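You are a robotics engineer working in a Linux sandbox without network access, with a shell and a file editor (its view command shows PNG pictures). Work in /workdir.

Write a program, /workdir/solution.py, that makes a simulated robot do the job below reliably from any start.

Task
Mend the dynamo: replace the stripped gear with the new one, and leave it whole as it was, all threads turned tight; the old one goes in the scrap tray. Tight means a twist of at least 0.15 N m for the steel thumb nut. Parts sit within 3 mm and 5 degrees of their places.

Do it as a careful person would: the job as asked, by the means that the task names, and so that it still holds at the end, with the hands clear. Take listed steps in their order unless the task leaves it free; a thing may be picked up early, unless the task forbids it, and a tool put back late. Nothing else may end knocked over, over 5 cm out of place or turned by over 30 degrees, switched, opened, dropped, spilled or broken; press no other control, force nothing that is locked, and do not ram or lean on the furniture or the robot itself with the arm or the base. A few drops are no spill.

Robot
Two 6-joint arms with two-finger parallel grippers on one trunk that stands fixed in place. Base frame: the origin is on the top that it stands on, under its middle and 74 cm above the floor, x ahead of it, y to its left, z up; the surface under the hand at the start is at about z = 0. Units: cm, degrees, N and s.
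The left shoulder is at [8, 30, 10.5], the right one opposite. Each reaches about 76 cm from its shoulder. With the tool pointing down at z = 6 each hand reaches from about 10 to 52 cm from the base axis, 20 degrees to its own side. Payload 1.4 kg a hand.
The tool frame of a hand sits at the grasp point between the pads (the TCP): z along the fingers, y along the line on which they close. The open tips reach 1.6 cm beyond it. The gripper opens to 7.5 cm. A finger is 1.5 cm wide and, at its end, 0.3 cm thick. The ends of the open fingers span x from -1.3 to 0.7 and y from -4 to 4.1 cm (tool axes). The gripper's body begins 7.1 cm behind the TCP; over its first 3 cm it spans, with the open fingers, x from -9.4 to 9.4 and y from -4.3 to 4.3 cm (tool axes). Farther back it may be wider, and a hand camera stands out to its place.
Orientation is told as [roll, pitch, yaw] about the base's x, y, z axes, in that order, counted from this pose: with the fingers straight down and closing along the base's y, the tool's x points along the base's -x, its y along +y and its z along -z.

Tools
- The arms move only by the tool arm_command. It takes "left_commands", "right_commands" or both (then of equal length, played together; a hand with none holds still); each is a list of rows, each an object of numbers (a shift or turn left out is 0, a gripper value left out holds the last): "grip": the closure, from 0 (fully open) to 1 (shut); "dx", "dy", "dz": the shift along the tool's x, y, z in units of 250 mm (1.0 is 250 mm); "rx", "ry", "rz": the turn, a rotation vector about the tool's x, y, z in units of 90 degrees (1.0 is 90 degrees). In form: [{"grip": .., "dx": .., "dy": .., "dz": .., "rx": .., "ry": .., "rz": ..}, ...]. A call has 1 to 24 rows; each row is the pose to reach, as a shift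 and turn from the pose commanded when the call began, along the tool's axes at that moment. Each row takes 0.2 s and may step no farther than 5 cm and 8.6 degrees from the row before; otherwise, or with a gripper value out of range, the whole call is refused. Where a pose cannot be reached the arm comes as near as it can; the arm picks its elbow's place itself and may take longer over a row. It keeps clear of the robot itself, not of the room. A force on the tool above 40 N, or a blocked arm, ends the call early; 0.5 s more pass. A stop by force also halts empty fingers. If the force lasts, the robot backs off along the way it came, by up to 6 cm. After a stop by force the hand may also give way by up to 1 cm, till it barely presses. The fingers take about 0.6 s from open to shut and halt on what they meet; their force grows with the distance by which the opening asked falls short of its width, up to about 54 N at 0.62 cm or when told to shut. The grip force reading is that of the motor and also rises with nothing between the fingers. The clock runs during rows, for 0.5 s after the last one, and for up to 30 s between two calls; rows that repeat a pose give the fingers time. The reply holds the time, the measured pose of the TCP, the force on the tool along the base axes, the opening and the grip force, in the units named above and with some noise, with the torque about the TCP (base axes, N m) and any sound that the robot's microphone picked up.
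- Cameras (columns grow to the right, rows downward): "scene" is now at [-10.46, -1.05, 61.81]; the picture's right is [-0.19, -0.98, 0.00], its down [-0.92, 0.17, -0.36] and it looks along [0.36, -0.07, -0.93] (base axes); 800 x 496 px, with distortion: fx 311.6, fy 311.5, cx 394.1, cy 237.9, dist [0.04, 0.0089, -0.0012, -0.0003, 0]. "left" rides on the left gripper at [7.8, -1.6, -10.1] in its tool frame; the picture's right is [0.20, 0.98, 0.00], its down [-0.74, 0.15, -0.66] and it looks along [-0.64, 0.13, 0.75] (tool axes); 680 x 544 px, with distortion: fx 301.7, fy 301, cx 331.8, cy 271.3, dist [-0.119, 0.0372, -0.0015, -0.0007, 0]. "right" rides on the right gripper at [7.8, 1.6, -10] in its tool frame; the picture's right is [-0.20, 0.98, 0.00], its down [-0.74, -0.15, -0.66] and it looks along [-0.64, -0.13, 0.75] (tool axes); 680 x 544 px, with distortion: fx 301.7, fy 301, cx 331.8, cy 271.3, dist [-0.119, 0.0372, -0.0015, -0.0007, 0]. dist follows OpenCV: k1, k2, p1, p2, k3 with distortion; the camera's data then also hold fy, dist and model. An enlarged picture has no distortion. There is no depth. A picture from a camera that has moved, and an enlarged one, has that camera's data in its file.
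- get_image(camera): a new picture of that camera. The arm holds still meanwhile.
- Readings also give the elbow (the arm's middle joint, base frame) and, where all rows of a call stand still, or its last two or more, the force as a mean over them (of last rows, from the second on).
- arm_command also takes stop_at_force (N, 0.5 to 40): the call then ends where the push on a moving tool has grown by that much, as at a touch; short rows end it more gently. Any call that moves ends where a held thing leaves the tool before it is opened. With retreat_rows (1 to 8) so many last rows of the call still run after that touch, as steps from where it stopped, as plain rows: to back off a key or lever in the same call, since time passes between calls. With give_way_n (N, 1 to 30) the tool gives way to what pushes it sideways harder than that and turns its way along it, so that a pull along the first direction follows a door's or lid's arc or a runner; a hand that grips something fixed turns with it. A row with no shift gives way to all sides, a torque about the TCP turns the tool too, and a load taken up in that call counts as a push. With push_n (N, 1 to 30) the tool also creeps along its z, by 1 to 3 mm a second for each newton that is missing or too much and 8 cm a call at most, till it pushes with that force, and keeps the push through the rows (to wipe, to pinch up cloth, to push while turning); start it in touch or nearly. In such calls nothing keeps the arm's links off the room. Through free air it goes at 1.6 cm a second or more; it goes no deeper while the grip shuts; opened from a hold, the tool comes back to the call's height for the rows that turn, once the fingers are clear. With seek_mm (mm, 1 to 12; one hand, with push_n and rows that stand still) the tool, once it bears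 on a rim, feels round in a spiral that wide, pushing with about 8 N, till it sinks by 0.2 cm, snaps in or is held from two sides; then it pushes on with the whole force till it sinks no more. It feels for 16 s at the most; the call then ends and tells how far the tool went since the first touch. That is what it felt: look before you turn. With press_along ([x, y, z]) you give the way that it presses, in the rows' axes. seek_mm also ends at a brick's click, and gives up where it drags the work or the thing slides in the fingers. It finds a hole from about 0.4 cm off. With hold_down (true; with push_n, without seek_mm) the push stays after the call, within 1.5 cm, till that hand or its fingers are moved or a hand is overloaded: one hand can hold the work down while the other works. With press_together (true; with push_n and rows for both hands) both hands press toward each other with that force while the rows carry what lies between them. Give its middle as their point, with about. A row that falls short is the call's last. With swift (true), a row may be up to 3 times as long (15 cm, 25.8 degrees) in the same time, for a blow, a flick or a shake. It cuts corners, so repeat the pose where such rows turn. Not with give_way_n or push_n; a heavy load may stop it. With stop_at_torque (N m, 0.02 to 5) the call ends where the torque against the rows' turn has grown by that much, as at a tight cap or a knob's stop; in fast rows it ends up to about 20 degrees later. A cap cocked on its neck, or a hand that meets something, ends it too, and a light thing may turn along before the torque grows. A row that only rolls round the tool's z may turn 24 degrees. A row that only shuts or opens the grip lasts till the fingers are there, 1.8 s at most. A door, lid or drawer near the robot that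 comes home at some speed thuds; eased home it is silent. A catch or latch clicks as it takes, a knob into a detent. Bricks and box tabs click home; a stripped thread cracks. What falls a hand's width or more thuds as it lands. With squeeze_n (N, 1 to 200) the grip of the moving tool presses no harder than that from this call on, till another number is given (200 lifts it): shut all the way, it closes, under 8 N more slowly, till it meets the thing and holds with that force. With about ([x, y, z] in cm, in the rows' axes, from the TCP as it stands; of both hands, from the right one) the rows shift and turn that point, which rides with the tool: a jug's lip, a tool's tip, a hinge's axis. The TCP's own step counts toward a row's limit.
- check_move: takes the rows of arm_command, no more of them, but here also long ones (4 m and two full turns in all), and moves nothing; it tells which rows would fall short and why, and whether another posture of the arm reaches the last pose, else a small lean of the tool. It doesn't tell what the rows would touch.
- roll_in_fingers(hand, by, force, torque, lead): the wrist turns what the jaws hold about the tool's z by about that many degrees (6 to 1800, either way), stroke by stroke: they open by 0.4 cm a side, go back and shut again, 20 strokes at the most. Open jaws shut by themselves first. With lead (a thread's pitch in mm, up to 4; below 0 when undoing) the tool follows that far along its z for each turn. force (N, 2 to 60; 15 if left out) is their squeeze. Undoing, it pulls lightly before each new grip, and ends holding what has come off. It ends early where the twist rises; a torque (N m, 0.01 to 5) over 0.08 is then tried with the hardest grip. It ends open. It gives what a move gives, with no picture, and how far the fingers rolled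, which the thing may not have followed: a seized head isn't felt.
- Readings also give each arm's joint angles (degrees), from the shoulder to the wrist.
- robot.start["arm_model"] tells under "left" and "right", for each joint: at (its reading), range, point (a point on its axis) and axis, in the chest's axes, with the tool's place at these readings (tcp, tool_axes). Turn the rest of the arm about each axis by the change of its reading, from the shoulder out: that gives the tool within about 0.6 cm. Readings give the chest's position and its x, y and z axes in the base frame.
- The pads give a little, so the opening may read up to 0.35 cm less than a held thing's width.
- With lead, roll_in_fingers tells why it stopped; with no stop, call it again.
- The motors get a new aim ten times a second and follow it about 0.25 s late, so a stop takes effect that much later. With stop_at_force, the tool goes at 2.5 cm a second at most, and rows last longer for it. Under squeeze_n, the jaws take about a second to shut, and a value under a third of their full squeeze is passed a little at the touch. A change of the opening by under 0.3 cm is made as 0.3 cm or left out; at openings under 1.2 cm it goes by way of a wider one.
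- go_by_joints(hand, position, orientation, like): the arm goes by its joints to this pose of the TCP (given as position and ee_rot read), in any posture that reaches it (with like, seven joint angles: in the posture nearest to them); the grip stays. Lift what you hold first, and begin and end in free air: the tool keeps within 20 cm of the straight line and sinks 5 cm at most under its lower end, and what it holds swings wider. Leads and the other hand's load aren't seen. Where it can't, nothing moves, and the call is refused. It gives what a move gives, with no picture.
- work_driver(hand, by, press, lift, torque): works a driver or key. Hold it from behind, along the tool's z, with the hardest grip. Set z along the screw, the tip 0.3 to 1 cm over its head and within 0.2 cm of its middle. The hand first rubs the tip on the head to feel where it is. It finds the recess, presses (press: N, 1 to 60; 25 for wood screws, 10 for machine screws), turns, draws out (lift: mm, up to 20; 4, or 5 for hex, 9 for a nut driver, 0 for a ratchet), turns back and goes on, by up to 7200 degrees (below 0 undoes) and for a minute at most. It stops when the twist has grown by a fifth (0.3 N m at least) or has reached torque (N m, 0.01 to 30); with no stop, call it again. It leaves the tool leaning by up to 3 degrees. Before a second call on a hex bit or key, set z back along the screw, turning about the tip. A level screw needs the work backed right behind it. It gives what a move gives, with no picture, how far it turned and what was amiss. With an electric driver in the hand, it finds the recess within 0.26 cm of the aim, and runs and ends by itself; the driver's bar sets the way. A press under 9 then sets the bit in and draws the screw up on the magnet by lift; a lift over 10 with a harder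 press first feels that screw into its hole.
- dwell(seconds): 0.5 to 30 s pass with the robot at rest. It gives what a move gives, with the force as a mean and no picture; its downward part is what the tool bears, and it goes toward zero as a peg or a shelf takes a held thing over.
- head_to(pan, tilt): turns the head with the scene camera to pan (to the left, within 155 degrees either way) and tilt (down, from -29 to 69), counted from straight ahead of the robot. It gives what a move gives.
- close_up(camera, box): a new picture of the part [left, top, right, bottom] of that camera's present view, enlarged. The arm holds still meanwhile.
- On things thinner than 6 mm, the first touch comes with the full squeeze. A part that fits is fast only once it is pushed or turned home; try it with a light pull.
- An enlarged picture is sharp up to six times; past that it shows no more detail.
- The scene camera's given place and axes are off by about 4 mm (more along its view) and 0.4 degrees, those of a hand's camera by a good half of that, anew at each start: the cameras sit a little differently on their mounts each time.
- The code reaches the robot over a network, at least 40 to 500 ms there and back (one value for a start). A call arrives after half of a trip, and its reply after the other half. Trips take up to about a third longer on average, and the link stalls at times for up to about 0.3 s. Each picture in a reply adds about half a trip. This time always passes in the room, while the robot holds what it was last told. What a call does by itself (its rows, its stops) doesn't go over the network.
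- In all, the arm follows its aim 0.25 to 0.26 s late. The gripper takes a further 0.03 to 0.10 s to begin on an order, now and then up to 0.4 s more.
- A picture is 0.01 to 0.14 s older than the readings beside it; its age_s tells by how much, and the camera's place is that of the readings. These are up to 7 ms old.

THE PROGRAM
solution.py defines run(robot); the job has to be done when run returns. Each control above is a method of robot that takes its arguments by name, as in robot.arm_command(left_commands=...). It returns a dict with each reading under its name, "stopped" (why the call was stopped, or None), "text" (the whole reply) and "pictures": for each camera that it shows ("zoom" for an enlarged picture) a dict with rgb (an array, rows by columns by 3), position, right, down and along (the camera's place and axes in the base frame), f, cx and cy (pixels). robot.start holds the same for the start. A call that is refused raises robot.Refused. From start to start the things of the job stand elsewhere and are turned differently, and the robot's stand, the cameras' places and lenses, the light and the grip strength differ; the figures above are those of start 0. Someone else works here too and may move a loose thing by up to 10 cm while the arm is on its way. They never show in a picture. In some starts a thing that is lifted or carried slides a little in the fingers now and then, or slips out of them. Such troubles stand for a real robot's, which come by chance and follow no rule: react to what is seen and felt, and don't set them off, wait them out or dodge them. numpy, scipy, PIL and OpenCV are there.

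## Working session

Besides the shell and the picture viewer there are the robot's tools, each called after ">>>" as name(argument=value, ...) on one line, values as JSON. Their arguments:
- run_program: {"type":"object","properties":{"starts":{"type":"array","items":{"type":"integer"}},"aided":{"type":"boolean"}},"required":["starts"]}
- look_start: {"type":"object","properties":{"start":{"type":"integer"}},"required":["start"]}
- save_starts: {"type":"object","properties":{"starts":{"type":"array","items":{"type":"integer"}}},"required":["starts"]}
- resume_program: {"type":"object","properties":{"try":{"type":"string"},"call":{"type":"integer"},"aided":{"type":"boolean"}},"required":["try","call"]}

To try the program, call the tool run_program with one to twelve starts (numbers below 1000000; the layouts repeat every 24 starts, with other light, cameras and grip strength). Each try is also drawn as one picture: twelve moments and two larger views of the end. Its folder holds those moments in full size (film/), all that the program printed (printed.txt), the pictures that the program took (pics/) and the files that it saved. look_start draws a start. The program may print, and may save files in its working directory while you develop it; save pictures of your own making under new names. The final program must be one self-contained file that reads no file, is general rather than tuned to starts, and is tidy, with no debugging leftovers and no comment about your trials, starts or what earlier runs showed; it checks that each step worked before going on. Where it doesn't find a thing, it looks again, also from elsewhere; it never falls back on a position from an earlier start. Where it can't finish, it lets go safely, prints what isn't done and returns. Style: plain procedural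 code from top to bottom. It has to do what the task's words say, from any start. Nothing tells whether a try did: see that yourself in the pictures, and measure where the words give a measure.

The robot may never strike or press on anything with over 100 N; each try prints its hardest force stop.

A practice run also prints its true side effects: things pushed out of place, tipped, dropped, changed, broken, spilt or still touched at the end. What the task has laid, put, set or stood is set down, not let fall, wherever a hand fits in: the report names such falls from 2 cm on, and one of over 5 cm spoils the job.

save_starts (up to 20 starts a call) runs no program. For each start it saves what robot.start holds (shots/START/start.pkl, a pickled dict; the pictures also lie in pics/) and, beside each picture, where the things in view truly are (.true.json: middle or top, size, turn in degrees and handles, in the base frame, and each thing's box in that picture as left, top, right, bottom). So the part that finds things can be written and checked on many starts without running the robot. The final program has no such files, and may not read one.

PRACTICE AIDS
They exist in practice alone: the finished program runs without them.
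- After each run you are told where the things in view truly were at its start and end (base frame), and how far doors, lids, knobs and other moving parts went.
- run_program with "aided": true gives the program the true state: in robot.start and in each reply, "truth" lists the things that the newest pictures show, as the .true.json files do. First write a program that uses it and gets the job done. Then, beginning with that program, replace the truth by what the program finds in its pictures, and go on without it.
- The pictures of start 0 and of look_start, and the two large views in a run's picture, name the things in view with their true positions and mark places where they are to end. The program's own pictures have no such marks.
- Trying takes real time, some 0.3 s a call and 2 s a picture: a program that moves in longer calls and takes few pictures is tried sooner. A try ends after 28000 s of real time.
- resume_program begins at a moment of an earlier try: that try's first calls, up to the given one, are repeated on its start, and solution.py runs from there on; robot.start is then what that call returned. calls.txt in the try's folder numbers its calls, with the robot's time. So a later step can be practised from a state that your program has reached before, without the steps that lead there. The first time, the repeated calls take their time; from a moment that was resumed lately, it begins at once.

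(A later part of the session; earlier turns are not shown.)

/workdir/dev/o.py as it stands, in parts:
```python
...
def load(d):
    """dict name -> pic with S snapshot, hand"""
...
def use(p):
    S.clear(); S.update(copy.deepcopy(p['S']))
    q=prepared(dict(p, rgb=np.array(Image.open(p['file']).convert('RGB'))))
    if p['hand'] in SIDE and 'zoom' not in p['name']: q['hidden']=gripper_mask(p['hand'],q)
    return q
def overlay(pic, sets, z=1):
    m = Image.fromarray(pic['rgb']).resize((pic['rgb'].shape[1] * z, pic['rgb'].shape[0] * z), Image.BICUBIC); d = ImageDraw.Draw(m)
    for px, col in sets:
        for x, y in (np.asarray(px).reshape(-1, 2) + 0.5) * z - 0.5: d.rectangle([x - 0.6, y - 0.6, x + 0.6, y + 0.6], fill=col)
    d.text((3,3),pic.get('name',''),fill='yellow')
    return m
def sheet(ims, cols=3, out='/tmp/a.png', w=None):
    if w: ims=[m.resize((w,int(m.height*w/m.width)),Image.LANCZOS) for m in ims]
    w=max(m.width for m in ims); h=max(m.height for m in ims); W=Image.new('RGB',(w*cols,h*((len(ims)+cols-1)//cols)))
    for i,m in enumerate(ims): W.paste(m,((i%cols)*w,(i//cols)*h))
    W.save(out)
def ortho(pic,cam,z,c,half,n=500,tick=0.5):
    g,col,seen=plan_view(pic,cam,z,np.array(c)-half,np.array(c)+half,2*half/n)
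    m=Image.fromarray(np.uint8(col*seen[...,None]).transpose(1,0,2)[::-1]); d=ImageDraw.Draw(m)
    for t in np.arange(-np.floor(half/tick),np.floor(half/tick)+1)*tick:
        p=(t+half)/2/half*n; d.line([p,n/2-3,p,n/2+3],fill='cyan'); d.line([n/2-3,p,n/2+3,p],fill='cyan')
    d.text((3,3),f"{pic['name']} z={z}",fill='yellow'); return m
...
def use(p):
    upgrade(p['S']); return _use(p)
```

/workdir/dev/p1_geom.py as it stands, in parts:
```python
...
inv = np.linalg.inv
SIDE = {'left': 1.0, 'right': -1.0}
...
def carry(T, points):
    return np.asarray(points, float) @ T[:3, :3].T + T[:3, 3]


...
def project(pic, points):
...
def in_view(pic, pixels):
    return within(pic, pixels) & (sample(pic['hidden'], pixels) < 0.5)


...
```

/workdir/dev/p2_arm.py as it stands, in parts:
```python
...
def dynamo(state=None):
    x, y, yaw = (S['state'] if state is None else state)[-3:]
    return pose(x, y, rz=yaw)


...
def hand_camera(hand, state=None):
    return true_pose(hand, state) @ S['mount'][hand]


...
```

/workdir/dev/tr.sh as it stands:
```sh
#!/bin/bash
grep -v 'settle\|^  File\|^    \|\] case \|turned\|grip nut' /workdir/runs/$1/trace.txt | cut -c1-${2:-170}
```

>>> run_program(starts=[51,52,53,54,55,56,57,58,59,60,61,62])

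```text
start 51: the program ran to its end; ended at 931 s after 547 calls; force stops 0; side effects: none; picture: runs/039_start51/film.png
truly, at the start (base frame, cm): dynamo case middle [17.7, 8.6, 3.6], turned -104.0 degrees; large gear middle [18.5, 12.0, 5.7], turned -104.0 degrees; new gear middle [21.0, 31.0, 1.3], turned 90.0 degrees; cover bar middle [17.7, 8.6, 6.2], turned -104.0 degrees; steel thumb nut middle [20.0, 18.4, 7.2], turned -104.0 degrees; steel thumb nut middle [15.3, -1.1, 7.2], turned -104.0 degrees; hand knob middle [18.5, 12.0, 7.8], turned -104.0 degrees; stripped gear middle [17.4, 7.1, 4.9], turned -95.0 degrees; scrap tray inside top [22.5, -14.9, 0.4], turned -89.0 degrees; spares tray middle [21.0, 31.0, 0.6], turned -90.0 degrees; scrap tray middle [22.5, -14.9, 1.2], turned -89.0 degrees; dynamo leaflet middle [41.5, 1.5, 13.3], turned -94.0 degrees; tape measure middle [65.0, -43.0, 3.3], turned -70.0 degrees; offcut bin middle [62.0, -58.0, 6.3], turned -90.0 degrees; orange t-shirt middle [28.9, 64.7, 3.1], its own corners (two of the hem, then the upper outer ends) [[32.1, 65.8, 0.9], [29.5, 66.5, 0.1], [23.1, 73.3, 0.1], [31.6, 54.7, 0.2]], the middle of its top edge [24.5, 63.0, 0.2], 21% lying open; magnifying glass middle [63.0, 66.0, 0.9], turned -65.0 degrees
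truly, at the end (base frame, cm): dynamo case middle [17.5, 9.0, 3.6], turned -103.0 degrees; large gear middle [18.2, 12.4, 5.7], turned -103.0 degrees; new gear middle [17.1, 7.5, 4.9], turned -58.0 degrees; cover bar middle [17.4, 9.0, 6.2], turned -103.0 degrees; steel thumb nut middle [19.7, 18.7, 7.2], turned -60.0 degrees; steel thumb nut middle [15.2, -0.8, 7.2], turned 70.0 degrees; hand knob middle [18.2, 12.4, 7.8], turned -103.0 degrees; stripped gear middle [22.3, -15.6, 1.3], turned -149.0 degrees; scrap tray inside top [22.5, -14.9, 0.4], turned -89.0 degrees; spares tray middle [21.0, 31.0, 0.6], turned -90.0 degrees; scrap tray middle [22.5, -14.9, 1.2], turned -89.0 degrees; dynamo leaflet middle [41.5, 1.5, 13.3], turned -94.0 degrees; orange t-shirt middle [28.9, 64.7, 3.1], its own corners (two of the hem, then the upper outer ends) [[32.1, 65.8, 0.9], [29.5, 66.5, 0.1], [23.1, 73.3, 0.1], [31.6, 54.7, 0.2]], the middle of its top edge [24.5, 63.0, 0.2], 21% lying open
ALL DONE

start 52: the program ran to its end; ended at 899 s after 583 calls; force stops 0; side effects: none; picture: runs/039_start52/film.png
truly, at the start (base frame, cm): dynamo case middle [18.5, 7.4, 3.6], turned -67.0 degrees; large gear middle [17.2, 10.6, 5.7], turned -67.0 degrees; new gear middle [21.0, 31.0, 1.3], turned 90.0 degrees; cover bar middle [18.5, 7.4, 6.2], turned -67.0 degrees; steel thumb nut middle [14.6, 16.6, 7.2], turned -67.0 degrees; steel thumb nut middle [22.4, -1.8, 7.2], turned -67.0 degrees; hand knob middle [17.2, 10.6, 7.8], turned -67.0 degrees; stripped gear middle [19.2, 6.0, 4.9], turned -58.0 degrees; scrap tray inside top [22.0, -17.1, 0.4], turned -95.0 degrees; spares tray middle [21.0, 31.0, 0.6], turned -90.0 degrees; dynamo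 leaflet middle [40.4, 9.6, 13.3], turned -91.0 degrees; scrap tray middle [22.0, -17.1, 1.2], turned -95.0 degrees; tape measure middle [65.0, -43.0, 3.3], turned -70.0 degrees; orange t-shirt middle [28.9, 64.7, 3.1], its own corners (two of the hem, then the upper outer ends) [[32.1, 65.8, 0.9], [29.5, 66.5, 0.1], [23.1, 73.3, 0.1], [31.6, 54.7, 0.2]], the middle of its top edge [24.5, 63.0, 0.2], 21% lying open; offcut bin middle [62.0, -58.0, 6.3], turned -90.0 degrees
truly, at the end (base frame, cm): dynamo case middle [18.2, 7.8, 3.6], turned -68.0 degrees; large gear middle [16.9, 11.1, 5.7], turned -68.0 degrees; new gear middle [18.8, 6.4, 4.9], turned -23.0 degrees; cover bar middle [18.3, 7.9, 6.2], turned -68.0 degrees; steel thumb nut middle [14.5, 17.1, 7.2], turned 16.0 degrees; steel thumb nut middle [22.0, -1.5, 7.2], turned 51.0 degrees; hand knob middle [16.9, 11.1, 7.8], turned -68.0 degrees; stripped gear middle [21.7, -17.9, 1.3], turned -153.0 degrees; scrap tray inside top [22.0, -17.1, 0.4], turned -95.0 degrees; spares tray middle [21.0, 31.0, 0.6], turned -90.0 degrees; scrap tray middle [22.0, -17.1, 1.2], turned -95.0 degrees; dynamo leaflet middle [40.4, 9.6, 13.3], turned -91.0 degrees; orange t-shirt middle [28.9, 64.7, 3.1], its own corners (two of the hem, then the upper outer ends) [[32.1, 65.8, 0.9], [29.5, 66.5, 0.1], [23.1, 73.3, 0.1], [31.6, 54.7, 0.2]], the middle of its top edge [24.5, 63.0, 0.2], 21% lying open
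ALL DONE

start 53: the program ran to its end; ended at 877 s after 571 calls; force stops 0; side effects: none; picture: runs/039_start53/film.png
truly, at the start (base frame, cm): dynamo case middle [18.4, 9.3, 3.6], turned -77.0 degrees; large gear middle [17.7, 12.7, 5.7], turned -77.0 degrees; new gear middle [21.0, 31.0, 1.3], turned 90.0 degrees; cover bar middle [18.4, 9.3, 6.2], turned -77.0 degrees; steel thumb nut middle [16.2, 19.1, 7.2], turned -77.0 degrees; steel thumb nut middle [20.7, -0.4, 7.2], turned -77.0 degrees; hand knob middle [17.7, 12.7, 7.8], turned -77.0 degrees; stripped gear middle [18.9, 7.9, 4.9], turned -68.0 degrees; scrap tray inside top [16.9, -11.8, 0.4], turned -3.0 degrees; spares tray middle [21.0, 31.0, 0.6], turned -90.0 degrees; dynamo leaflet middle [40.1, -1.9, 13.3], turned -89.0 degrees; tape measure middle [65.0, -43.0, 3.3], turned -70.0 degrees; scrap tray middle [16.9, -11.8, 1.2], turned -3.0 degrees; offcut bin middle [62.0, -58.0, 6.3], turned -90.0 degrees; orange t-shirt middle [28.9, 64.7, 3.1], its own corners (two of the hem, then the upper outer ends) [[32.1, 65.8, 0.9], [29.5, 66.5, 0.1], [23.1, 73.3, 0.1], [31.6, 54.7, 0.2]], the middle of its top edge [24.5, 63.0, 0.2], 21% lying open; magnifying glass middle [63.0, 66.0, 0.9], turned -65.0 degrees
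truly, at the end (base frame, cm): dynamo case middle [21.1, 9.4, 3.6], turned -90.0 degrees; large gear middle [21.1, 12.9, 5.7], turned -90.0 degrees; new gear middle [21.1, 7.9, 4.9], turned -45.0 degrees; cover bar middle [21.1, 9.4, 6.2], turned -90.0 degrees; steel thumb nut middle [21.1, 19.4, 7.2], turned -26.0 degrees; steel thumb nut middle [21.1, -0.6, 7.2], turned 80.0 degrees; hand knob middle [21.1, 12.9, 7.8], turned -90.0 degrees; stripped gear middle [16.7, -12.2, 1.3], turned -131.0 degrees; scrap tray inside top [16.9, -11.8, 0.4], turned -3.0 degrees; spares tray middle [21.0, 31.0, 0.6], turned -90.0 degrees; scrap tray middle [16.9, -11.8, 1.2], turned -3.0 degrees; dynamo leaflet middle [40.1, -1.9, 13.3], turned -89.0 degrees; orange t-shirt middle [28.9, 64.7, 3.1], its own corners (two of the hem, then the upper outer ends) [[32.1, 65.8, 0.9], [29.5, 66.5, 0.1], [23.1, 73.3, 0.1], [31.6, 54.7, 0.2]], the middle of its top edge [24.5, 63.0, 0.2], 21% lying open
ALL DONE

start 54: the program ran to its end; ended at 938 s after 551 calls; force stops 0; side effects: none; picture: runs/039_start54/film.png
truly, at the start (base frame, cm): dynamo case middle [21.3, 10.0, 3.6], turned -83.0 degrees; large gear middle [20.9, 13.4, 5.7], turned -83.0 degrees; new gear middle [21.0, 31.0, 1.3], turned 90.0 degrees; cover bar middle [21.3, 10.0, 6.2], turned -83.0 degrees; steel thumb nut middle [20.1, 19.9, 7.2], turned -83.0 degrees; steel thumb nut middle [22.5, 0.0, 7.2], turned -83.0 degrees; hand knob middle [20.9, 13.4, 7.8], turned -83.0 degrees; stripped gear middle [21.6, 8.5, 4.9], turned -74.0 degrees; scrap tray inside top [20.8, -11.8, 0.4], turned 162.0 degrees; spares tray middle [21.0, 31.0, 0.6], turned -90.0 degrees; scrap tray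 middle [20.8, -11.8, 1.2], turned 162.0 degrees; dynamo leaflet middle [40.1, 0.8, 13.3], turned -90.0 degrees; tape measure middle [65.0, -43.0, 3.3], turned -70.0 degrees; offcut bin middle [62.0, -58.0, 6.3], turned -90.0 degrees; orange t-shirt middle [28.9, 64.7, 3.1], its own corners (two of the hem, then the upper outer ends) [[32.1, 65.8, 0.9], [29.5, 66.5, 0.1], [23.1, 73.3, 0.1], [31.6, 54.7, 0.2]], the middle of its top edge [24.5, 63.0, 0.2], 21% lying open; magnifying glass middle [63.0, 66.0, 0.9], turned -65.0 degrees
truly, at the end (base frame, cm): dynamo case middle [21.2, 10.1, 3.6], turned -81.0 degrees; large gear middle [20.6, 13.6, 5.7], turned -81.0 degrees; new gear middle [21.4, 8.6, 4.9], turned -36.0 degrees; cover bar middle [21.2, 10.1, 6.2], turned -81.0 degrees; steel thumb nut middle [19.6, 20.0, 7.2], turned -40.0 degrees; steel thumb nut middle [22.8, 0.3, 7.2], turned 74.0 degrees; hand knob middle [20.6, 13.6, 7.8], turned -81.0 degrees; stripped gear middle [20.6, -12.2, 1.3], turned -140.0 degrees; scrap tray inside top [20.8, -11.8, 0.4], turned 162.0 degrees; spares tray middle [21.0, 31.0, 0.6], turned -90.0 degrees; scrap tray middle [20.8, -11.8, 1.2], turned 162.0 degrees; dynamo leaflet middle [40.1, 0.8, 13.3], turned -90.0 degrees; orange t-shirt middle [28.9, 64.7, 3.1], its own corners (two of the hem, then the upper outer ends) [[32.1, 65.8, 0.9], [29.5, 66.5, 0.1], [23.1, 73.3, 0.1], [31.6, 54.7, 0.2]], the middle of its top edge [24.5, 63.0, 0.2], 21% lying open
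ALL DONE

start 55: the program ran to its end; ended at 896 s after 545 calls; force stops 0; side effects: none; picture: runs/039_start55/film.png
truly, at the start (base frame, cm): dynamo case middle [18.4, 7.0, 3.6], turned -83.0 degrees; large gear middle [18.0, 10.5, 5.7], turned -83.0 degrees; new gear middle [21.0, 31.0, 1.3], turned 90.0 degrees; cover bar middle [18.4, 7.0, 6.2], turned -83.0 degrees; steel thumb nut middle [17.2, 17.0, 7.2], turned -83.0 degrees; steel thumb nut middle [19.7, -2.9, 7.2], turned -83.0 degrees; hand knob middle [18.0, 10.5, 7.8], turned -83.0 degrees; stripped gear middle [18.8, 5.6, 4.9], turned -74.0 degrees; scrap tray inside top [21.2, -20.2, 0.4], turned -92.0 degrees; spares tray middle [21.0, 31.0, 0.6], turned -90.0 degrees; scrap tray middle [21.2, -20.2, 1.2], turned -92.0 degrees; orange t-shirt middle [28.9, 64.7, 3.1], its own corners (two of the hem, then the upper outer ends) [[32.1, 65.8, 0.9], [29.5, 66.5, 0.1], [23.1, 73.3, 0.1], [31.6, 54.7, 0.2]], the middle of its top edge [24.5, 63.0, 0.2], 21% lying open; tape measure middle [65.0, -43.0, 3.3], turned -70.0 degrees; dynamo leaflet middle [39.9, 6.9, 13.3], turned -87.0 degrees; magnifying glass middle [63.0, 66.0, 0.9], turned -65.0 degrees; offcut bin middle [62.0, -58.0, 6.3], turned -90.0 degrees
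truly, at the end (base frame, cm): dynamo case middle [18.0, 7.4, 3.6], turned -81.0 degrees; large gear middle [17.4, 10.8, 5.7], turned -81.0 degrees; new gear middle [18.2, 5.8, 4.9], turned -54.0 degrees; cover bar middle [17.9, 7.3, 6.2], turned -81.0 degrees; steel thumb nut middle [16.3, 17.2, 7.2], turned -32.0 degrees; steel thumb nut middle [19.6, -2.5, 7.2], turned 91.0 degrees; hand knob middle [17.4, 10.8, 7.8], turned -81.0 degrees; stripped gear middle [21.0, -20.7, 1.3], turned 154.0 degrees; scrap tray inside top [21.2, -20.2, 0.4], turned -92.0 degrees; spares tray middle [21.0, 31.0, 0.6], turned -90.0 degrees; scrap tray middle [21.2, -20.2, 1.2], turned -92.0 degrees; dynamo leaflet middle [39.9, 6.9, 13.3], turned -87.0 degrees; orange t-shirt middle [28.9, 64.7, 3.1], its own corners (two of the hem, then the upper outer ends) [[32.1, 65.8, 0.9], [29.5, 66.5, 0.1], [23.1, 73.3, 0.1], [31.6, 54.7, 0.2]], the middle of its top edge [24.5, 63.0, 0.2], 21% lying open
ALL DONE

start 56: the program ran to its end; ended at 987 s after 574 calls; force stops 0; side effects: none; picture: runs/039_start56/film.png
truly, at the start (base frame, cm): dynamo case middle [16.3, 10.3, 3.6], turned -98.0 degrees; large gear middle [16.8, 13.8, 5.7], turned -98.0 degrees; new gear middle [21.0, 31.0, 1.3], turned 90.0 degrees; cover bar middle [16.3, 10.3, 6.2], turned -98.0 degrees; steel thumb nut middle [17.7, 20.2, 7.2], turned -98.0 degrees; steel thumb nut middle [14.9, 0.4, 7.2], turned -98.0 degrees; hand knob middle [16.8, 13.8, 7.8], turned -98.0 degrees; stripped gear middle [16.2, 8.8, 4.9], turned -89.0 degrees; scrap tray inside top [21.0, -17.5, 0.4], turned -90.0 degrees; spares tray middle [21.0, 31.0, 0.6], turned -90.0 degrees; scrap tray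 middle [21.0, -17.5, 1.2], turned -90.0 degrees; orange t-shirt middle [28.9, 64.7, 3.1], its own corners (two of the hem, then the upper outer ends) [[32.1, 65.8, 0.9], [29.5, 66.5, 0.1], [23.1, 73.3, 0.1], [31.6, 54.7, 0.2]], the middle of its top edge [24.5, 63.0, 0.2], 21% lying open; tape measure middle [65.0, -43.0, 3.3], turned -70.0 degrees; dynamo leaflet middle [39.7, 2.7, 13.3], turned -85.0 degrees; magnifying glass middle [63.0, 66.0, 0.9], turned -65.0 degrees; offcut bin middle [62.0, -58.0, 6.3], turned -90.0 degrees
truly, at the end (base frame, cm): dynamo case middle [15.7, 10.4, 3.6], turned -96.0 degrees; large gear middle [16.1, 13.9, 5.7], turned -97.0 degrees; new gear middle [15.6, 8.9, 4.9], turned -48.0 degrees; cover bar middle [15.7, 10.5, 6.2], turned -96.0 degrees; steel thumb nut middle [16.7, 20.3, 7.2], turned -21.0 degrees; steel thumb nut middle [14.7, 0.4, 7.2], turned 70.0 degrees; hand knob middle [16.1, 13.9, 7.8], turned -95.0 degrees; stripped gear middle [20.9, -17.9, 1.3], turned -151.0 degrees; scrap tray inside top [21.0, -17.5, 0.4], turned -90.0 degrees; spares tray middle [21.0, 31.0, 0.6], turned -90.0 degrees; scrap tray middle [21.0, -17.5, 1.2], turned -90.0 degrees; dynamo leaflet middle [39.7, 2.7, 13.3], turned -85.0 degrees; orange t-shirt middle [28.9, 64.7, 3.1], its own corners (two of the hem, then the upper outer ends) [[32.1, 65.8, 0.9], [29.5, 66.5, 0.1], [23.1, 73.3, 0.1], [31.6, 54.7, 0.2]], the middle of its top edge [24.5, 63.0, 0.2], 21% lying open
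ALL DONE

start 57: the program ran to its end; ended at 944 s after 582 calls; force stops 0; side effects: none; picture: runs/039_start57/film.png
truly, at the start (base frame, cm): dynamo case middle [19.2, 5.2, 3.6], turned -110.0 degrees; large gear middle [20.4, 8.5, 5.7], turned -110.0 degrees; new gear middle [21.0, 31.0, 1.3], turned 90.0 degrees; cover bar middle [19.2, 5.2, 6.2], turned -110.0 degrees; steel thumb nut middle [22.6, 14.6, 7.2], turned -110.0 degrees; steel thumb nut middle [15.8, -4.2, 7.2], turned -110.0 degrees; hand knob middle [20.4, 8.5, 7.8], turned -110.0 degrees; stripped gear middle [18.8, 3.8, 4.9], turned -101.0 degrees; scrap tray inside top [21.9, -22.3, 0.4], turned -85.0 degrees; spares tray middle [21.0, 31.0, 0.6], turned -90.0 degrees; scrap tray middle [21.9, -22.3, 1.2], turned -85.0 degrees; dynamo leaflet middle [40.0, 7.0, 13.3], turned -90.0 degrees; tape measure middle [65.0, -43.0, 3.3], turned -70.0 degrees; orange t-shirt middle [28.9, 64.7, 3.1], its own corners (two of the hem, then the upper outer ends) [[32.1, 65.8, 0.9], [29.5, 66.5, 0.1], [23.1, 73.3, 0.1], [31.6, 54.7, 0.2]], the middle of its top edge [24.5, 63.0, 0.2], 21% lying open; offcut bin middle [62.0, -58.0, 6.3], turned -90.0 degrees
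truly, at the end (base frame, cm): dynamo case middle [19.0, 5.4, 3.6], turned -111.0 degrees; large gear middle [20.3, 8.7, 5.7], turned -112.0 degrees; new gear middle [18.5, 4.0, 4.9], turned -64.0 degrees; cover bar middle [19.0, 5.5, 6.2], turned -111.0 degrees; steel thumb nut middle [22.6, 14.8, 7.2], turned -117.0 degrees; steel thumb nut middle [15.4, -3.9, 7.2], turned 81.0 degrees; hand knob middle [20.3, 8.7, 7.8], turned -111.0 degrees; stripped gear middle [21.4, -22.3, 1.3], turned 152.0 degrees; scrap tray inside top [21.9, -22.3, 0.4], turned -85.0 degrees; spares tray middle [21.0, 31.0, 0.6], turned -90.0 degrees; scrap tray middle [21.9, -22.3, 1.2], turned -85.0 degrees; dynamo leaflet middle [40.0, 7.0, 13.3], turned -90.0 degrees; orange t-shirt middle [28.9, 64.7, 3.1], its own corners (two of the hem, then the upper outer ends) [[32.1, 65.8, 0.9], [29.5, 66.5, 0.1], [23.1, 73.3, 0.1], [31.6, 54.7, 0.2]], the middle of its top edge [24.5, 63.0, 0.2], 21% lying open
the bar has slipped out of the left hand
ALL DONE

start 58: the program ran to its end; ended at 877 s after 553 calls; force stops 0; side effects: none; picture: runs/039_start58/film.png
truly, at the start (base frame, cm): dynamo case middle [15.4, 5.3, 3.6], turned -72.0 degrees; large gear middle [14.3, 8.6, 5.7], turned -72.0 degrees; new gear middle [21.0, 31.0, 1.3], turned 90.0 degrees; cover bar middle [15.4, 5.3, 6.2], turned -72.0 degrees; steel thumb nut middle [12.2, 14.8, 7.2], turned -72.0 degrees; steel thumb nut middle [18.5, -4.2, 7.2], turned -72.0 degrees; hand knob middle [14.3, 8.6, 7.8], turned -72.0 degrees; stripped gear middle [16.0, 3.9, 4.9], turned -63.0 degrees; scrap tray inside top [22.8, -20.7, 0.4], turned -91.0 degrees; spares tray middle [21.0, 31.0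, 0.6], turned -90.0 degrees; scrap tray middle [22.8, -20.7, 1.2], turned -91.0 degrees; dynamo leaflet middle [39.8, -1.9, 13.3], turned -90.0 degrees; tape measure middle [65.0, -43.0, 3.3], turned -70.0 degrees; offcut bin middle [62.0, -58.0, 6.3], turned -90.0 degrees; orange t-shirt middle [28.9, 64.7, 3.1], its own corners (two of the hem, then the upper outer ends) [[32.1, 65.8, 0.9], [29.5, 66.5, 0.1], [23.1, 73.3, 0.1], [31.6, 54.7, 0.2]], the middle of its top edge [24.5, 63.0, 0.2], 21% lying open; magnifying glass middle [63.0, 66.0, 0.9], turned -65.0 degrees
truly, at the end (base frame, cm): dynamo case middle [15.3, 5.4, 3.6], turned -73.0 degrees; large gear middle [14.3, 8.7, 5.7], turned -73.0 degrees; new gear middle [15.7, 3.9, 4.9], turned -28.0 degrees; cover bar middle [15.2, 5.4, 6.2], turned -73.0 degrees; steel thumb nut middle [12.3, 15.0, 7.2], turned -1.0 degrees; steel thumb nut middle [18.2, -4.1, 7.2], turned 112.0 degrees; hand knob middle [14.3, 8.7, 7.8], turned -73.0 degrees; stripped gear middle [22.4, -21.0, 1.3], turned -162.0 degrees; scrap tray inside top [22.8, -20.7, 0.4], turned -91.0 degrees; spares tray middle [21.0, 31.0, 0.6], turned -90.0 degrees; scrap tray middle [22.8, -20.7, 1.2], turned -91.0 degrees; dynamo leaflet middle [39.8, -1.9, 13.3], turned -90.0 degrees; orange t-shirt middle [28.9, 64.7, 3.1], its own corners (two of the hem, then the upper outer ends) [[32.1, 65.8, 0.9], [29.5, 66.5, 0.1], [23.1, 73.3, 0.1], [31.6, 54.7, 0.2]], the middle of its top edge [24.5, 63.0, 0.2], 21% lying open
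ALL DONE

start 59: the program ran to its end; ended at 917 s after 537 calls; force stops 0; side effects: none; picture: runs/039_start59/film.png
truly, at the start (base frame, cm): dynamo case middle [15.2, 6.7, 3.6], turned -93.0 degrees; large gear middle [15.4, 10.2, 5.7], turned -93.0 degrees; new gear middle [21.0, 31.0, 1.3], turned 90.0 degrees; cover bar middle [15.2, 6.7, 6.2], turned -93.0 degrees; steel thumb nut middle [15.7, 16.7, 7.2], turned -93.0 degrees; steel thumb nut middle [14.8, -3.3, 7.2], turned -93.0 degrees; hand knob middle [15.4, 10.2, 7.8], turned -93.0 degrees; stripped gear middle [15.3, 5.2, 4.9], turned -84.0 degrees; scrap tray inside top [21.0, -17.5, 0.4], turned -90.0 degrees; spares tray middle [21.0, 31.0, 0.6], turned -90.0 degrees; dynamo leaflet middle [38.5, 7.7, 13.3], turned -92.0 degrees; scrap tray middle [21.0, -17.5, 1.2], turned -90.0 degrees; tape measure middle [65.0, -43.0, 3.3], turned -70.0 degrees; offcut bin middle [62.0, -58.0, 6.3], turned -90.0 degrees; orange t-shirt middle [28.9, 64.7, 3.1], its own corners (two of the hem, then the upper outer ends) [[32.1, 65.8, 0.9], [29.5, 66.5, 0.1], [23.1, 73.3, 0.1], [31.6, 54.7, 0.2]], the middle of its top edge [24.5, 63.0, 0.2], 21% lying open
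truly, at the end (base frame, cm): dynamo case middle [15.1, 6.8, 3.6], turned -92.0 degrees; large gear middle [15.2, 10.3, 5.7], turned -92.0 degrees; new gear middle [15.0, 5.2, 4.9], turned -46.0 degrees; cover bar middle [15.0, 6.8, 6.2], turned -92.0 degrees; steel thumb nut middle [15.4, 16.8, 7.2], turned -37.0 degrees; steel thumb nut middle [14.8, -3.2, 7.2], turned 90.0 degrees; hand knob middle [15.2, 10.3, 7.8], turned -91.0 degrees; stripped gear middle [20.7, -18.0, 1.3], turned -152.0 degrees; scrap tray inside top [21.0, -17.5, 0.4], turned -90.0 degrees; spares tray middle [21.0, 31.0, 0.6], turned -90.0 degrees; scrap tray middle [21.0, -17.5, 1.2], turned -90.0 degrees; dynamo leaflet middle [38.5, 7.7, 13.3], turned -92.0 degrees; orange t-shirt middle [28.9, 64.7, 3.1], its own corners (two of the hem, then the upper outer ends) [[32.1, 65.8, 0.9], [29.5, 66.5, 0.1], [23.1, 73.3, 0.1], [31.6, 54.7, 0.2]], the middle of its top edge [24.5, 63.0, 0.2], 21% lying open
ALL DONE

start 60: the program ran to its end; ended at 522 s after 376 calls; force stops 0; side effects: none; picture: runs/039_start60/film.png
truly, at the start (base frame, cm): dynamo case middle [19.4, 9.1, 3.6], turned -79.0 degrees; large gear middle [18.7, 12.5, 5.7], turned -79.0 degrees; new gear middle [21.0, 31.0, 1.3], turned 90.0 degrees; cover bar middle [19.4, 9.1, 6.2], turned -79.0 degrees; steel thumb nut middle [17.4, 18.9, 7.2], turned -79.0 degrees; steel thumb nut middle [21.4, -0.7, 7.2], turned -79.0 degrees; hand knob middle [18.7, 12.5, 7.8], turned -79.0 degrees; stripped gear middle [19.8, 7.6, 4.9], turned -70.0 degrees; scrap tray inside top [21.0, -20.3, 0.4], turned -79.0 degrees; spares tray middle [21.0, 31.0, 0.6], turned -90.0 degrees; scrap tray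 middle [21.0, -20.3, 1.2], turned -79.0 degrees; dynamo leaflet middle [39.9, 7.3, 13.3], turned -90.0 degrees; tape measure middle [65.0, -43.0, 3.3], turned -70.0 degrees; orange t-shirt middle [28.9, 64.7, 3.1], its own corners (two of the hem, then the upper outer ends) [[32.1, 65.8, 0.9], [29.5, 66.5, 0.1], [23.1, 73.3, 0.1], [31.6, 54.7, 0.2]], the middle of its top edge [24.5, 63.0, 0.2], 21% lying open; offcut bin middle [62.0, -58.0, 6.3], turned -90.0 degrees
truly, at the end (base frame, cm): dynamo case middle [19.4, 9.1, 3.6], turned -79.0 degrees; large gear middle [18.7, 12.5, 5.7], turned -79.0 degrees; new gear middle [19.7, 7.6, 4.9], turned -34.0 degrees; cover bar middle [19.4, 9.1, 6.2], turned -78.0 degrees; steel thumb nut middle [19.8, 18.4, 4.5], turned -62.0 degrees; steel thumb nut middle [24.3, 0.9, 4.5], turned -51.0 degrees; hand knob middle [16.9, 45.3, 1.1], turned -1.0 degrees; stripped gear middle [20.5, -20.8, 1.3], turned 157.0 degrees; scrap tray inside top [21.0, -20.3, 0.4], turned -79.0 degrees; scrap tray middle [21.0, -20.3, 1.2], turned -79.0 degrees; spares tray middle [21.0, 31.0, 0.6], turned -90.0 degrees; dynamo leaflet middle [39.9, 7.3, 13.3], turned -90.0 degrees
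FAILED 8 screwing the left nut tight the nut could not be taken up

start 61: the program ran to its end; ended at 882 s after 547 calls; force stops 0; side effects: none; picture: runs/039_start61/film.png
truly, at the start (base frame, cm): dynamo case middle [21.1, 6.0, 3.6], turned -82.0 degrees; large gear middle [20.7, 9.5, 5.7], turned -82.0 degrees; new gear middle [21.0, 31.0, 1.3], turned 90.0 degrees; cover bar middle [21.1, 6.0, 6.2], turned -82.0 degrees; steel thumb nut middle [19.7, 15.9, 7.2], turned -82.0 degrees; steel thumb nut middle [22.5, -3.9, 7.2], turned -82.0 degrees; hand knob middle [20.7, 9.5, 7.8], turned -82.0 degrees; stripped gear middle [21.5, 4.5, 4.9], turned -73.0 degrees; scrap tray inside top [21.6, -16.1, 0.4], turned -72.0 degrees; spares tray middle [21.0, 31.0, 0.6], turned -90.0 degrees; dynamo leaflet middle [40.0, 7.0, 13.3], turned -90.0 degrees; scrap tray middle [21.6, -16.1, 1.2], turned -72.0 degrees; tape measure middle [65.0, -43.0, 3.3], turned -70.0 degrees; orange t-shirt middle [28.9, 64.7, 3.1], its own corners (two of the hem, then the upper outer ends) [[32.1, 65.8, 0.9], [29.5, 66.5, 0.1], [23.1, 73.3, 0.1], [31.6, 54.7, 0.2]], the middle of its top edge [24.5, 63.0, 0.2], 21% lying open; offcut bin middle [62.0, -58.0, 6.3], turned -90.0 degrees
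truly, at the end (base frame, cm): dynamo case middle [21.1, 6.2, 3.6], turned -83.0 degrees; large gear middle [20.7, 9.7, 5.7], turned -83.0 degrees; new gear middle [21.3, 4.7, 4.9], turned -38.0 degrees; cover bar middle [21.1, 6.3, 6.2], turned -83.0 degrees; steel thumb nut middle [19.9, 16.1, 7.2], turned -60.0 degrees; steel thumb nut middle [22.4, -3.7, 7.2], turned 90.0 degrees; hand knob middle [20.7, 9.7, 7.8], turned -82.0 degrees; stripped gear middle [21.5, -16.8, 1.3], turned -151.0 degrees; scrap tray inside top [21.6, -16.1, 0.4], turned -72.0 degrees; spares tray middle [21.0, 31.0, 0.6], turned -90.0 degrees; scrap tray middle [21.6, -16.1, 1.2], turned -72.0 degrees; dynamo leaflet middle [40.0, 7.0, 13.3], turned -90.0 degrees; orange t-shirt middle [28.9, 64.7, 3.1], its own corners (two of the hem, then the upper outer ends) [[32.1, 65.8, 0.9], [29.5, 66.5, 0.1], [23.1, 73.3, 0.1], [31.6, 54.7, 0.2]], the middle of its top edge [24.5, 63.0, 0.2], 21% lying open
ALL DONE

start 62: the program ran to its end; ended at 589 s after 338 calls; force stops 0; side effects: none; picture: runs/039_start62/film.png
truly, at the start (base frame, cm): dynamo case middle [22.9, 10.3, 3.6], turned -90.0 degrees; large gear middle [22.9, 13.8, 5.7], turned -90.0 degrees; small gear middle [23.0, 5.7, 4.9], turned -90.0 degrees; new gear middle [21.0, 31.0, 1.3], turned 90.0 degrees; cover bar middle [22.9, 10.3, 6.2], turned -90.0 degrees; steel thumb nut middle [22.9, 20.3, 7.2], turned -90.0 degrees; steel thumb nut middle [23.0, 0.3, 7.2], turned -90.0 degrees; hand knob middle [22.9, 13.8, 7.8], turned -90.0 degrees; stripped gear middle [23.1, 8.8, 4.9], turned -81.0 degrees; scrap tray inside top [20.2, -11.8, 0.4], turned -166.0 degrees; spares tray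 middle [21.0, 31.0, 0.6], turned -90.0 degrees; dynamo leaflet middle [40.6, 6.9, 13.3], turned -89.0 degrees; scrap tray middle [20.2, -11.8, 1.2], turned -166.0 degrees; tape measure middle [65.0, -43.0, 3.3], turned -70.0 degrees; orange t-shirt middle [28.9, 64.7, 3.1], its own corners (two of the hem, then the upper outer ends) [[32.1, 65.8, 0.9], [29.5, 66.5, 0.1], [23.1, 73.3, 0.1], [31.6, 54.7, 0.2]], the middle of its top edge [24.5, 63.0, 0.2], 21% lying open; offcut bin middle [62.0, -58.0, 6.3], turned -90.0 degrees
truly, at the end (base frame, cm): dynamo case middle [23.0, 10.5, 3.6], turned -90.0 degrees; large gear middle [23.1, 14.0, 5.7], turned -99.0 degrees; small gear middle [23.0, 5.9, 4.9], turned -102.0 degrees; new gear middle [21.0, 31.0, 1.3], turned 90.0 degrees; cover bar middle [18.0, 16.8, 4.1], turned -103.0 degrees; steel thumb nut middle [26.1, 19.5, 4.5], turned -111.0 degrees; steel thumb nut middle [26.1, 1.6, 4.5], turned -87.0 degrees; hand knob middle [17.0, 44.4, 1.1], turned 1.0 degrees; stripped gear middle [23.1, 9.0, 4.9], turned -72.0 degrees; scrap tray inside top [20.2, -11.8, 0.4], turned -166.0 degrees; spares tray middle [21.0, 31.0, 0.6], turned -90.0 degrees; scrap tray middle [20.2, -11.8, 1.2], turned -166.0 degrees; dynamo leaflet middle [40.6, 6.9, 13.3], turned -89.0 degrees
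the bar has slipped out of the left hand
FAILED 4 taking the cover bar off the bar could not be taken up
```

```bash
cd /workdir/dev; ./tr.sh 039_start60 140 | sed -n '/===== 2/,/===== 3/p;/===== 8/,$p'; echo; ./tr.sh 039_start62 140 | sed -n '/===== 4/,$p'
```

```text
[30 41s w67] ===== 2 taking the left nut off
[90 162s w244] raised 75 [-10.05   0.07   0.06]
[90 162s w244] pulled 0.6 gap 0.54 [0.1, 0.4, -1.6]
[92 163s w246] raised 72 [-10.03   0.01   0.01]
[92 163s w246] pulled 1.2 gap 1.01 [-0.8, 1.6, -2.9]
[98 171s w256]   lower 0.42 [0.8, -1.2, 0.6] False
[102 175s w259] ===== 3 taking the right nut off
[315 479s w609] ===== 8 screwing the left nut tight
[318 483s w613] spot nut 0.6 0.26 [20.8  18.77  3.8   0.    0.   11.72] [20.78 19.23  3.8  -0.    0.   11.72]
[318 483s w613] spot nut 0.34 0.39 [30.89 17.83  0.    0.    0.   11.72] [30.8  17.41 -0.    0.    0.01 11.72]
[318 483s w613] spot nut 0.32 0.33 [ 8.68 26.72  0.    0.    0.   11.72] [ 8.59 26.55  0.    0.01  0.   11.72]
[318 483s w613] spot nut 0.27 0.24 [32.91 10.29  0.    0.    0.   11.72] [32.77 10.76 -0.   -0.    0.   11.72]
[320 485s w615] spot nut 0.6 0.31 [20.8  18.77  3.8   0.    0.   11.72] [20.53 19.26  3.8  -0.   -0.01 11.72]
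[322 486s w617] spot nut 0.6 0.22 [20.8  18.77  3.8   0.    0.   11.72] [20.52 18.78  3.8   0.    0.   11.72]
[322 486s w617] spot nut 0.53 0.73 [20.12 18.64  3.8   0.    0.   11.72] [19.92 18.61  3.8   0.   -0.   11.72]
[327 490s w619] closely nut 0.4 [19.82 18.52  3.95 -0.34  0.44 11.71]
[329 491s w621] spot nut 0.6 0.55 [19.92 18.61  3.8   0.   -0.   11.72] [19.92 18.6   3.81 -0.   -0.01 11.72]
[329 491s w621] spot nut 0.34 0.22 [ 8.74 23.46  0.    0.    0.   11.72] [ 8.52 23.85  0.   -0.    0.   11.72]
[329 491s w621] spot nut 0.34 0.32 [30.82 19.02  0.    0.    0.   11.72] [30.42 19.04 -0.    0.    0.01 11.72]
[331 492s w623] spot nut 0.6 0.38 [19.92 18.61  3.8   0.   -0.   11.72] [19.99 18.58  3.8   0.01  0.01 11.72]
[333 494s w625] spot nut 0.6 0.73 [19.92 18.61  3.8   0.   -0.   11.72] [19.94 18.59  3.81  0.01 -0.01 11.72]
[338 497s w628] closely nut 0.43 [19.9  18.55  3.95  0.17  0.35 11.73]
[340 498s w629] spot nut 0.6 0.55 [19.94 18.59  3.81  0.01 -0.01 11.72] [19.95 18.58  3.81  0.01 -0.02 11.72]
[340 498s w629] spot nut 0.36 0.29 [ 8.77 23.31  0.    0.    0.   11.72] [ 8.59 23.39 -0.   -0.01 -0.01 11.72]
[342 500s w631] spot nut 0.6 0.41 [19.94 18.59  3.81  0.01 -0.01 11.72] [20.   18.57  3.81  0.02  0.   11.72]
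[344 502s w633] spot nut 0.6 0.74 [19.94 18.59  3.81  0.01 -0.01 11.72] [19.97 18.59  3.81  0.02 -0.02 11.72]
[349 505s w635] closely nut 0.45 [19.88 18.51  3.93 -0.    0.38 11.71]
[351 506s w637] spot nut 0.6 0.52 [19.97 18.59  3.81  0.02 -0.02 11.72] [19.96 18.57  3.82  0.02 -0.02 11.72]
[351 506s w637] spot nut 0.35 0.26 [ 8.8  23.3   0.    0.    0.   11.72] [ 8.58 23.39  0.   -0.   -0.   11.72]
[351 506s w637] spot nut 0.34 0.34 [30.87 18.86  0.    0.    0.   11.72] [30.56 18.84 -0.    0.    0.01 11.72]
[353 507s w639] spot nut 0.6 0.39 [19.97 18.59  3.81  0.02 -0.02 11.72] [20.01 18.57  3.81  0.03 -0.   11.72]
[353 507s w639] spot nut 0.47 0.28 [17.95 16.3   3.8   0.    0.   11.72] [17.61 16.27  3.8   0.   -0.   11.72]
[355 509s w641] spot nut 0.6 0.72 [19.97 18.59  3.81  0.02 -0.02 11.72] [19.97 18.58  3.82  0.03 -0.03 11.72]
[360 512s w644] closely nut 0.44 [19.93 18.55  3.96  0.25  0.4  11.72]
[362 514s w646] spot nut 0.6 0.56 [19.97 18.58  3.82  0.03 -0.03 11.72] [19.97 18.56  3.82  0.03 -0.03 11.72]
[366 516s w648] closely nut 0.47 [19.99 18.56  3.87 -0.02  0.4  11.72]
[368 517s w650] spot nut 0.6 0.57 [19.97 18.56  3.82  0.03 -0.03 11.72] [19.98 18.56  3.82  0.04 -0.05 11.72]
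[372 519s w652] closely nut 0.44 [19.96 18.56  3.87  0.16  0.51 11.72]
[372 519s w652] Traceback (most recent call last):
<run_path>.Trouble: the nut could not be taken up

[372 519s w652] FAILED 8 screwing the left nut tight the nut could not be taken up

[186 347s w476] ===== 4 taking the cover bar off
[188 350s w478] bare 26 0.956 [ 29.5  47.    0.    0.    0.  -45. ]
[190 355s w481] bare 26 1.0 [ 31.  44.   0.   0.   0. -45.]
[196 364s w489]   grip bar 3.14 50.3
[198 366s w492] raised 79 [-0.   -0.02  0.02]
[201 370s w494] ODD left [22.5 22.  11.1] stopped in row 5 (left hand): the held thing left the tool; the commanded pose is now the measured
[214 384s w516] inspect bar 0.64 [18.04 17.04  4.32] 0 None
[220 400s w525] closely bar 1.0 [  18.04   16.66    3.96   -0.45   -0.48 -103.5 ]
[222 403s w528]   lower 0.85 [-0.9, 1.2, 1.9] False
[223 405s w530]   lower 0.83 [-1.3, 1.8, 3.3] False
[224 406s w531]   grip bar 0.0 34.2
[237 421s w553] inspect bar 0.71 [18.1  16.85  4.5 ] 0 None
[242 435s w562] closely bar 0.99 [  18.06   16.7     3.93   -0.08   -0.21 -103.69]
[244 439s w565]   lower 0.82 [-2.4, -1.6, 4.1] False
[245 441s w566]   grip bar 0.0 27.7
[258 456s w592] inspect bar 0.71 [18.03 16.98  4.32] 0 None
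[263 470s w600] closely bar 1.0 [  18.08   16.76    3.95   -0.06   -0.29 -103.61]
[265 474s w603]   lower 0.83 [-0.3, 3.0, 2.3] False
[266 475s w605]   lower 0.82 [-2.0, 2.2, 3.9] False
[267 477s w606]   grip bar 0.0 34.6
[280 491s w628] inspect bar 0.71 [18.14 16.95  4.33] 0 None
[285 506s w636] closely bar 1.0 [  18.04   16.75    3.93   -0.05   -0.3  -103.61]
[287 509s w638]   lower 0.92 [-1.1, 1.8, 1.3] False
[288 511s w639]   grip bar 0.0 39.2
[301 526s w661] inspect bar 0.73 [18.1  17.03  4.25] 0 None
[306 540s w670] closely bar 1.0 [  18.03   16.7     3.97   -0.18   -0.32 -103.43]
[308 544s w673]   lower 0.82 [-1.5, 1.4, 2.5] False
[309 545s w675]   lower 0.81 [-1.7, 0.5, 3.9] False
[310 547s w676]   grip bar 0.0 38.0
[323 561s w698] inspect bar 0.72 [18.05 16.93  4.47] 1 None
[328 576s w706] closely bar 1.0 [  18.01   16.8     3.94   -0.06   -0.06 -103.33]
[330 580s w709]   lower 0.83 [-0.8, 3.4, 1.9] False
[331 581s w711]   lower 0.86 [-1.2, 1.8, 2.2] False
[332 583s w712]   grip bar 0.0 38.1
[334 585s w715] Traceback (most recent call last):
<run_path>.Trouble: the bar could not be taken up

[334 585s w715] FAILED 4 taking the cover bar off the bar could not be taken up
```

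```bash
cd /workdir/dev; cat > t46.py <<'EOF'
exec(open('o.py').read())
import sys
ims=[]
for d,calls in eval(sys.argv[1]):
    P=load(d)
    for p in sorted(P.values(),key=lambda p:p['call']):
        if p['call'] in calls: m=overlay(dict(use(p),name=f"{d} {p['call']}"),[]); ims.append(m)
sheet(ims,int(sys.argv[2]),w=int(sys.argv[3]))
EOF
python3 t46.py "[('039_start60',(318,322,327)),('039_start62',(208,220,226,227,228,229,230))]" 3 520; sed -n 218,232p ../runs/039_start62/calls.txt | cut -c1-150
```

```text
218 398.7 s arm_command
219 399.7 s arm_command
220 399.8 s get_image
221 401.8 s arm_command
222 403.3 s arm_command
223 404.7 s arm_command
224 406.4 s arm_command
225 407.6 s arm_command
226 408.6 s arm_command
227 409.6 s arm_command
228 410.4 s arm_command
229 412.9 s arm_command
230 413.0 s get_image
231 413.3 s get_image
232 417.0 s arm_command
```

View /tmp/a.png

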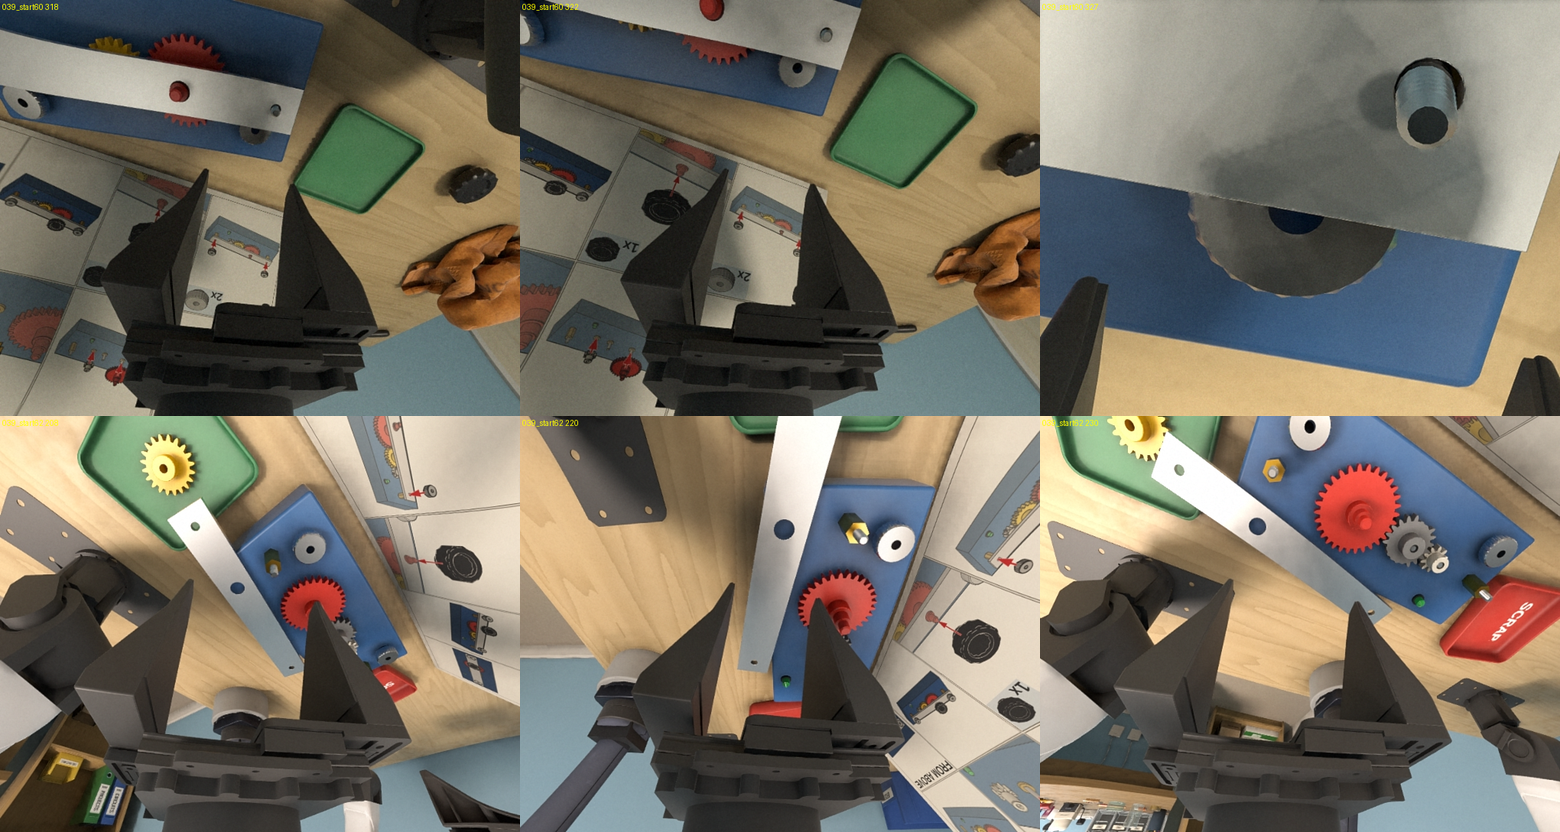

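```bash
cd /workdir/dev; cat > t47.py <<'EOF'
exec(open('o.py').read())
import sys
P=load(sys.argv[1]); ims=[]; u=float(sys.argv[2])
ps=[p for p in sorted(P.values(),key=lambda p:p['call']) if 'zoom' not in p['name'] and p['hand'] in SIDE and int(sys.argv[3])<=p['call']<=int(sys.argv[4])]
for p in ps:
    q=use(p); cam=inv(dynamo())@hand_camera(p['hand'])
    px=project(q,carry(inv(cam),[[u,3.2,5.25]]))
    if not in_view(q,px)[0] or carry(inv(cam),[u,3.2,5.25])[2]<2: continue
    ims.append(ortho(dict(q,name=f"{p['call']} {p['hand']}"),cam,5.25,(u,3.2),3,200))
print(len(ims)); k=max(1,len(ims)//28); sheet(ims[::k][:32],8)
EOF
python3 t47.py 039_start60 -9 92 325; grep -n "" ../runs/039_start60/trace.txt | sed -n '/^[0-9]*:\[9[0-9] /p;/^[0-9]*:\[10[0-2] /p' | cut -c1-200
```

```text
30
45:[90 162s w244] raised 75 [-10.05   0.07   0.06]
46:[90 162s w244] pulled 0.6 gap 0.54 [0.1, 0.4, -1.6]
47:[92 163s w246] raised 72 [-10.03   0.01   0.01]
48:[92 163s w246] pulled 1.2 gap 1.01 [-0.8, 1.6, -2.9]
49:[98 171s w256]   lower 0.42 [0.8, -1.2, 0.6] False
50:[102 175s w259] ===== 3 taking the right nut off
```

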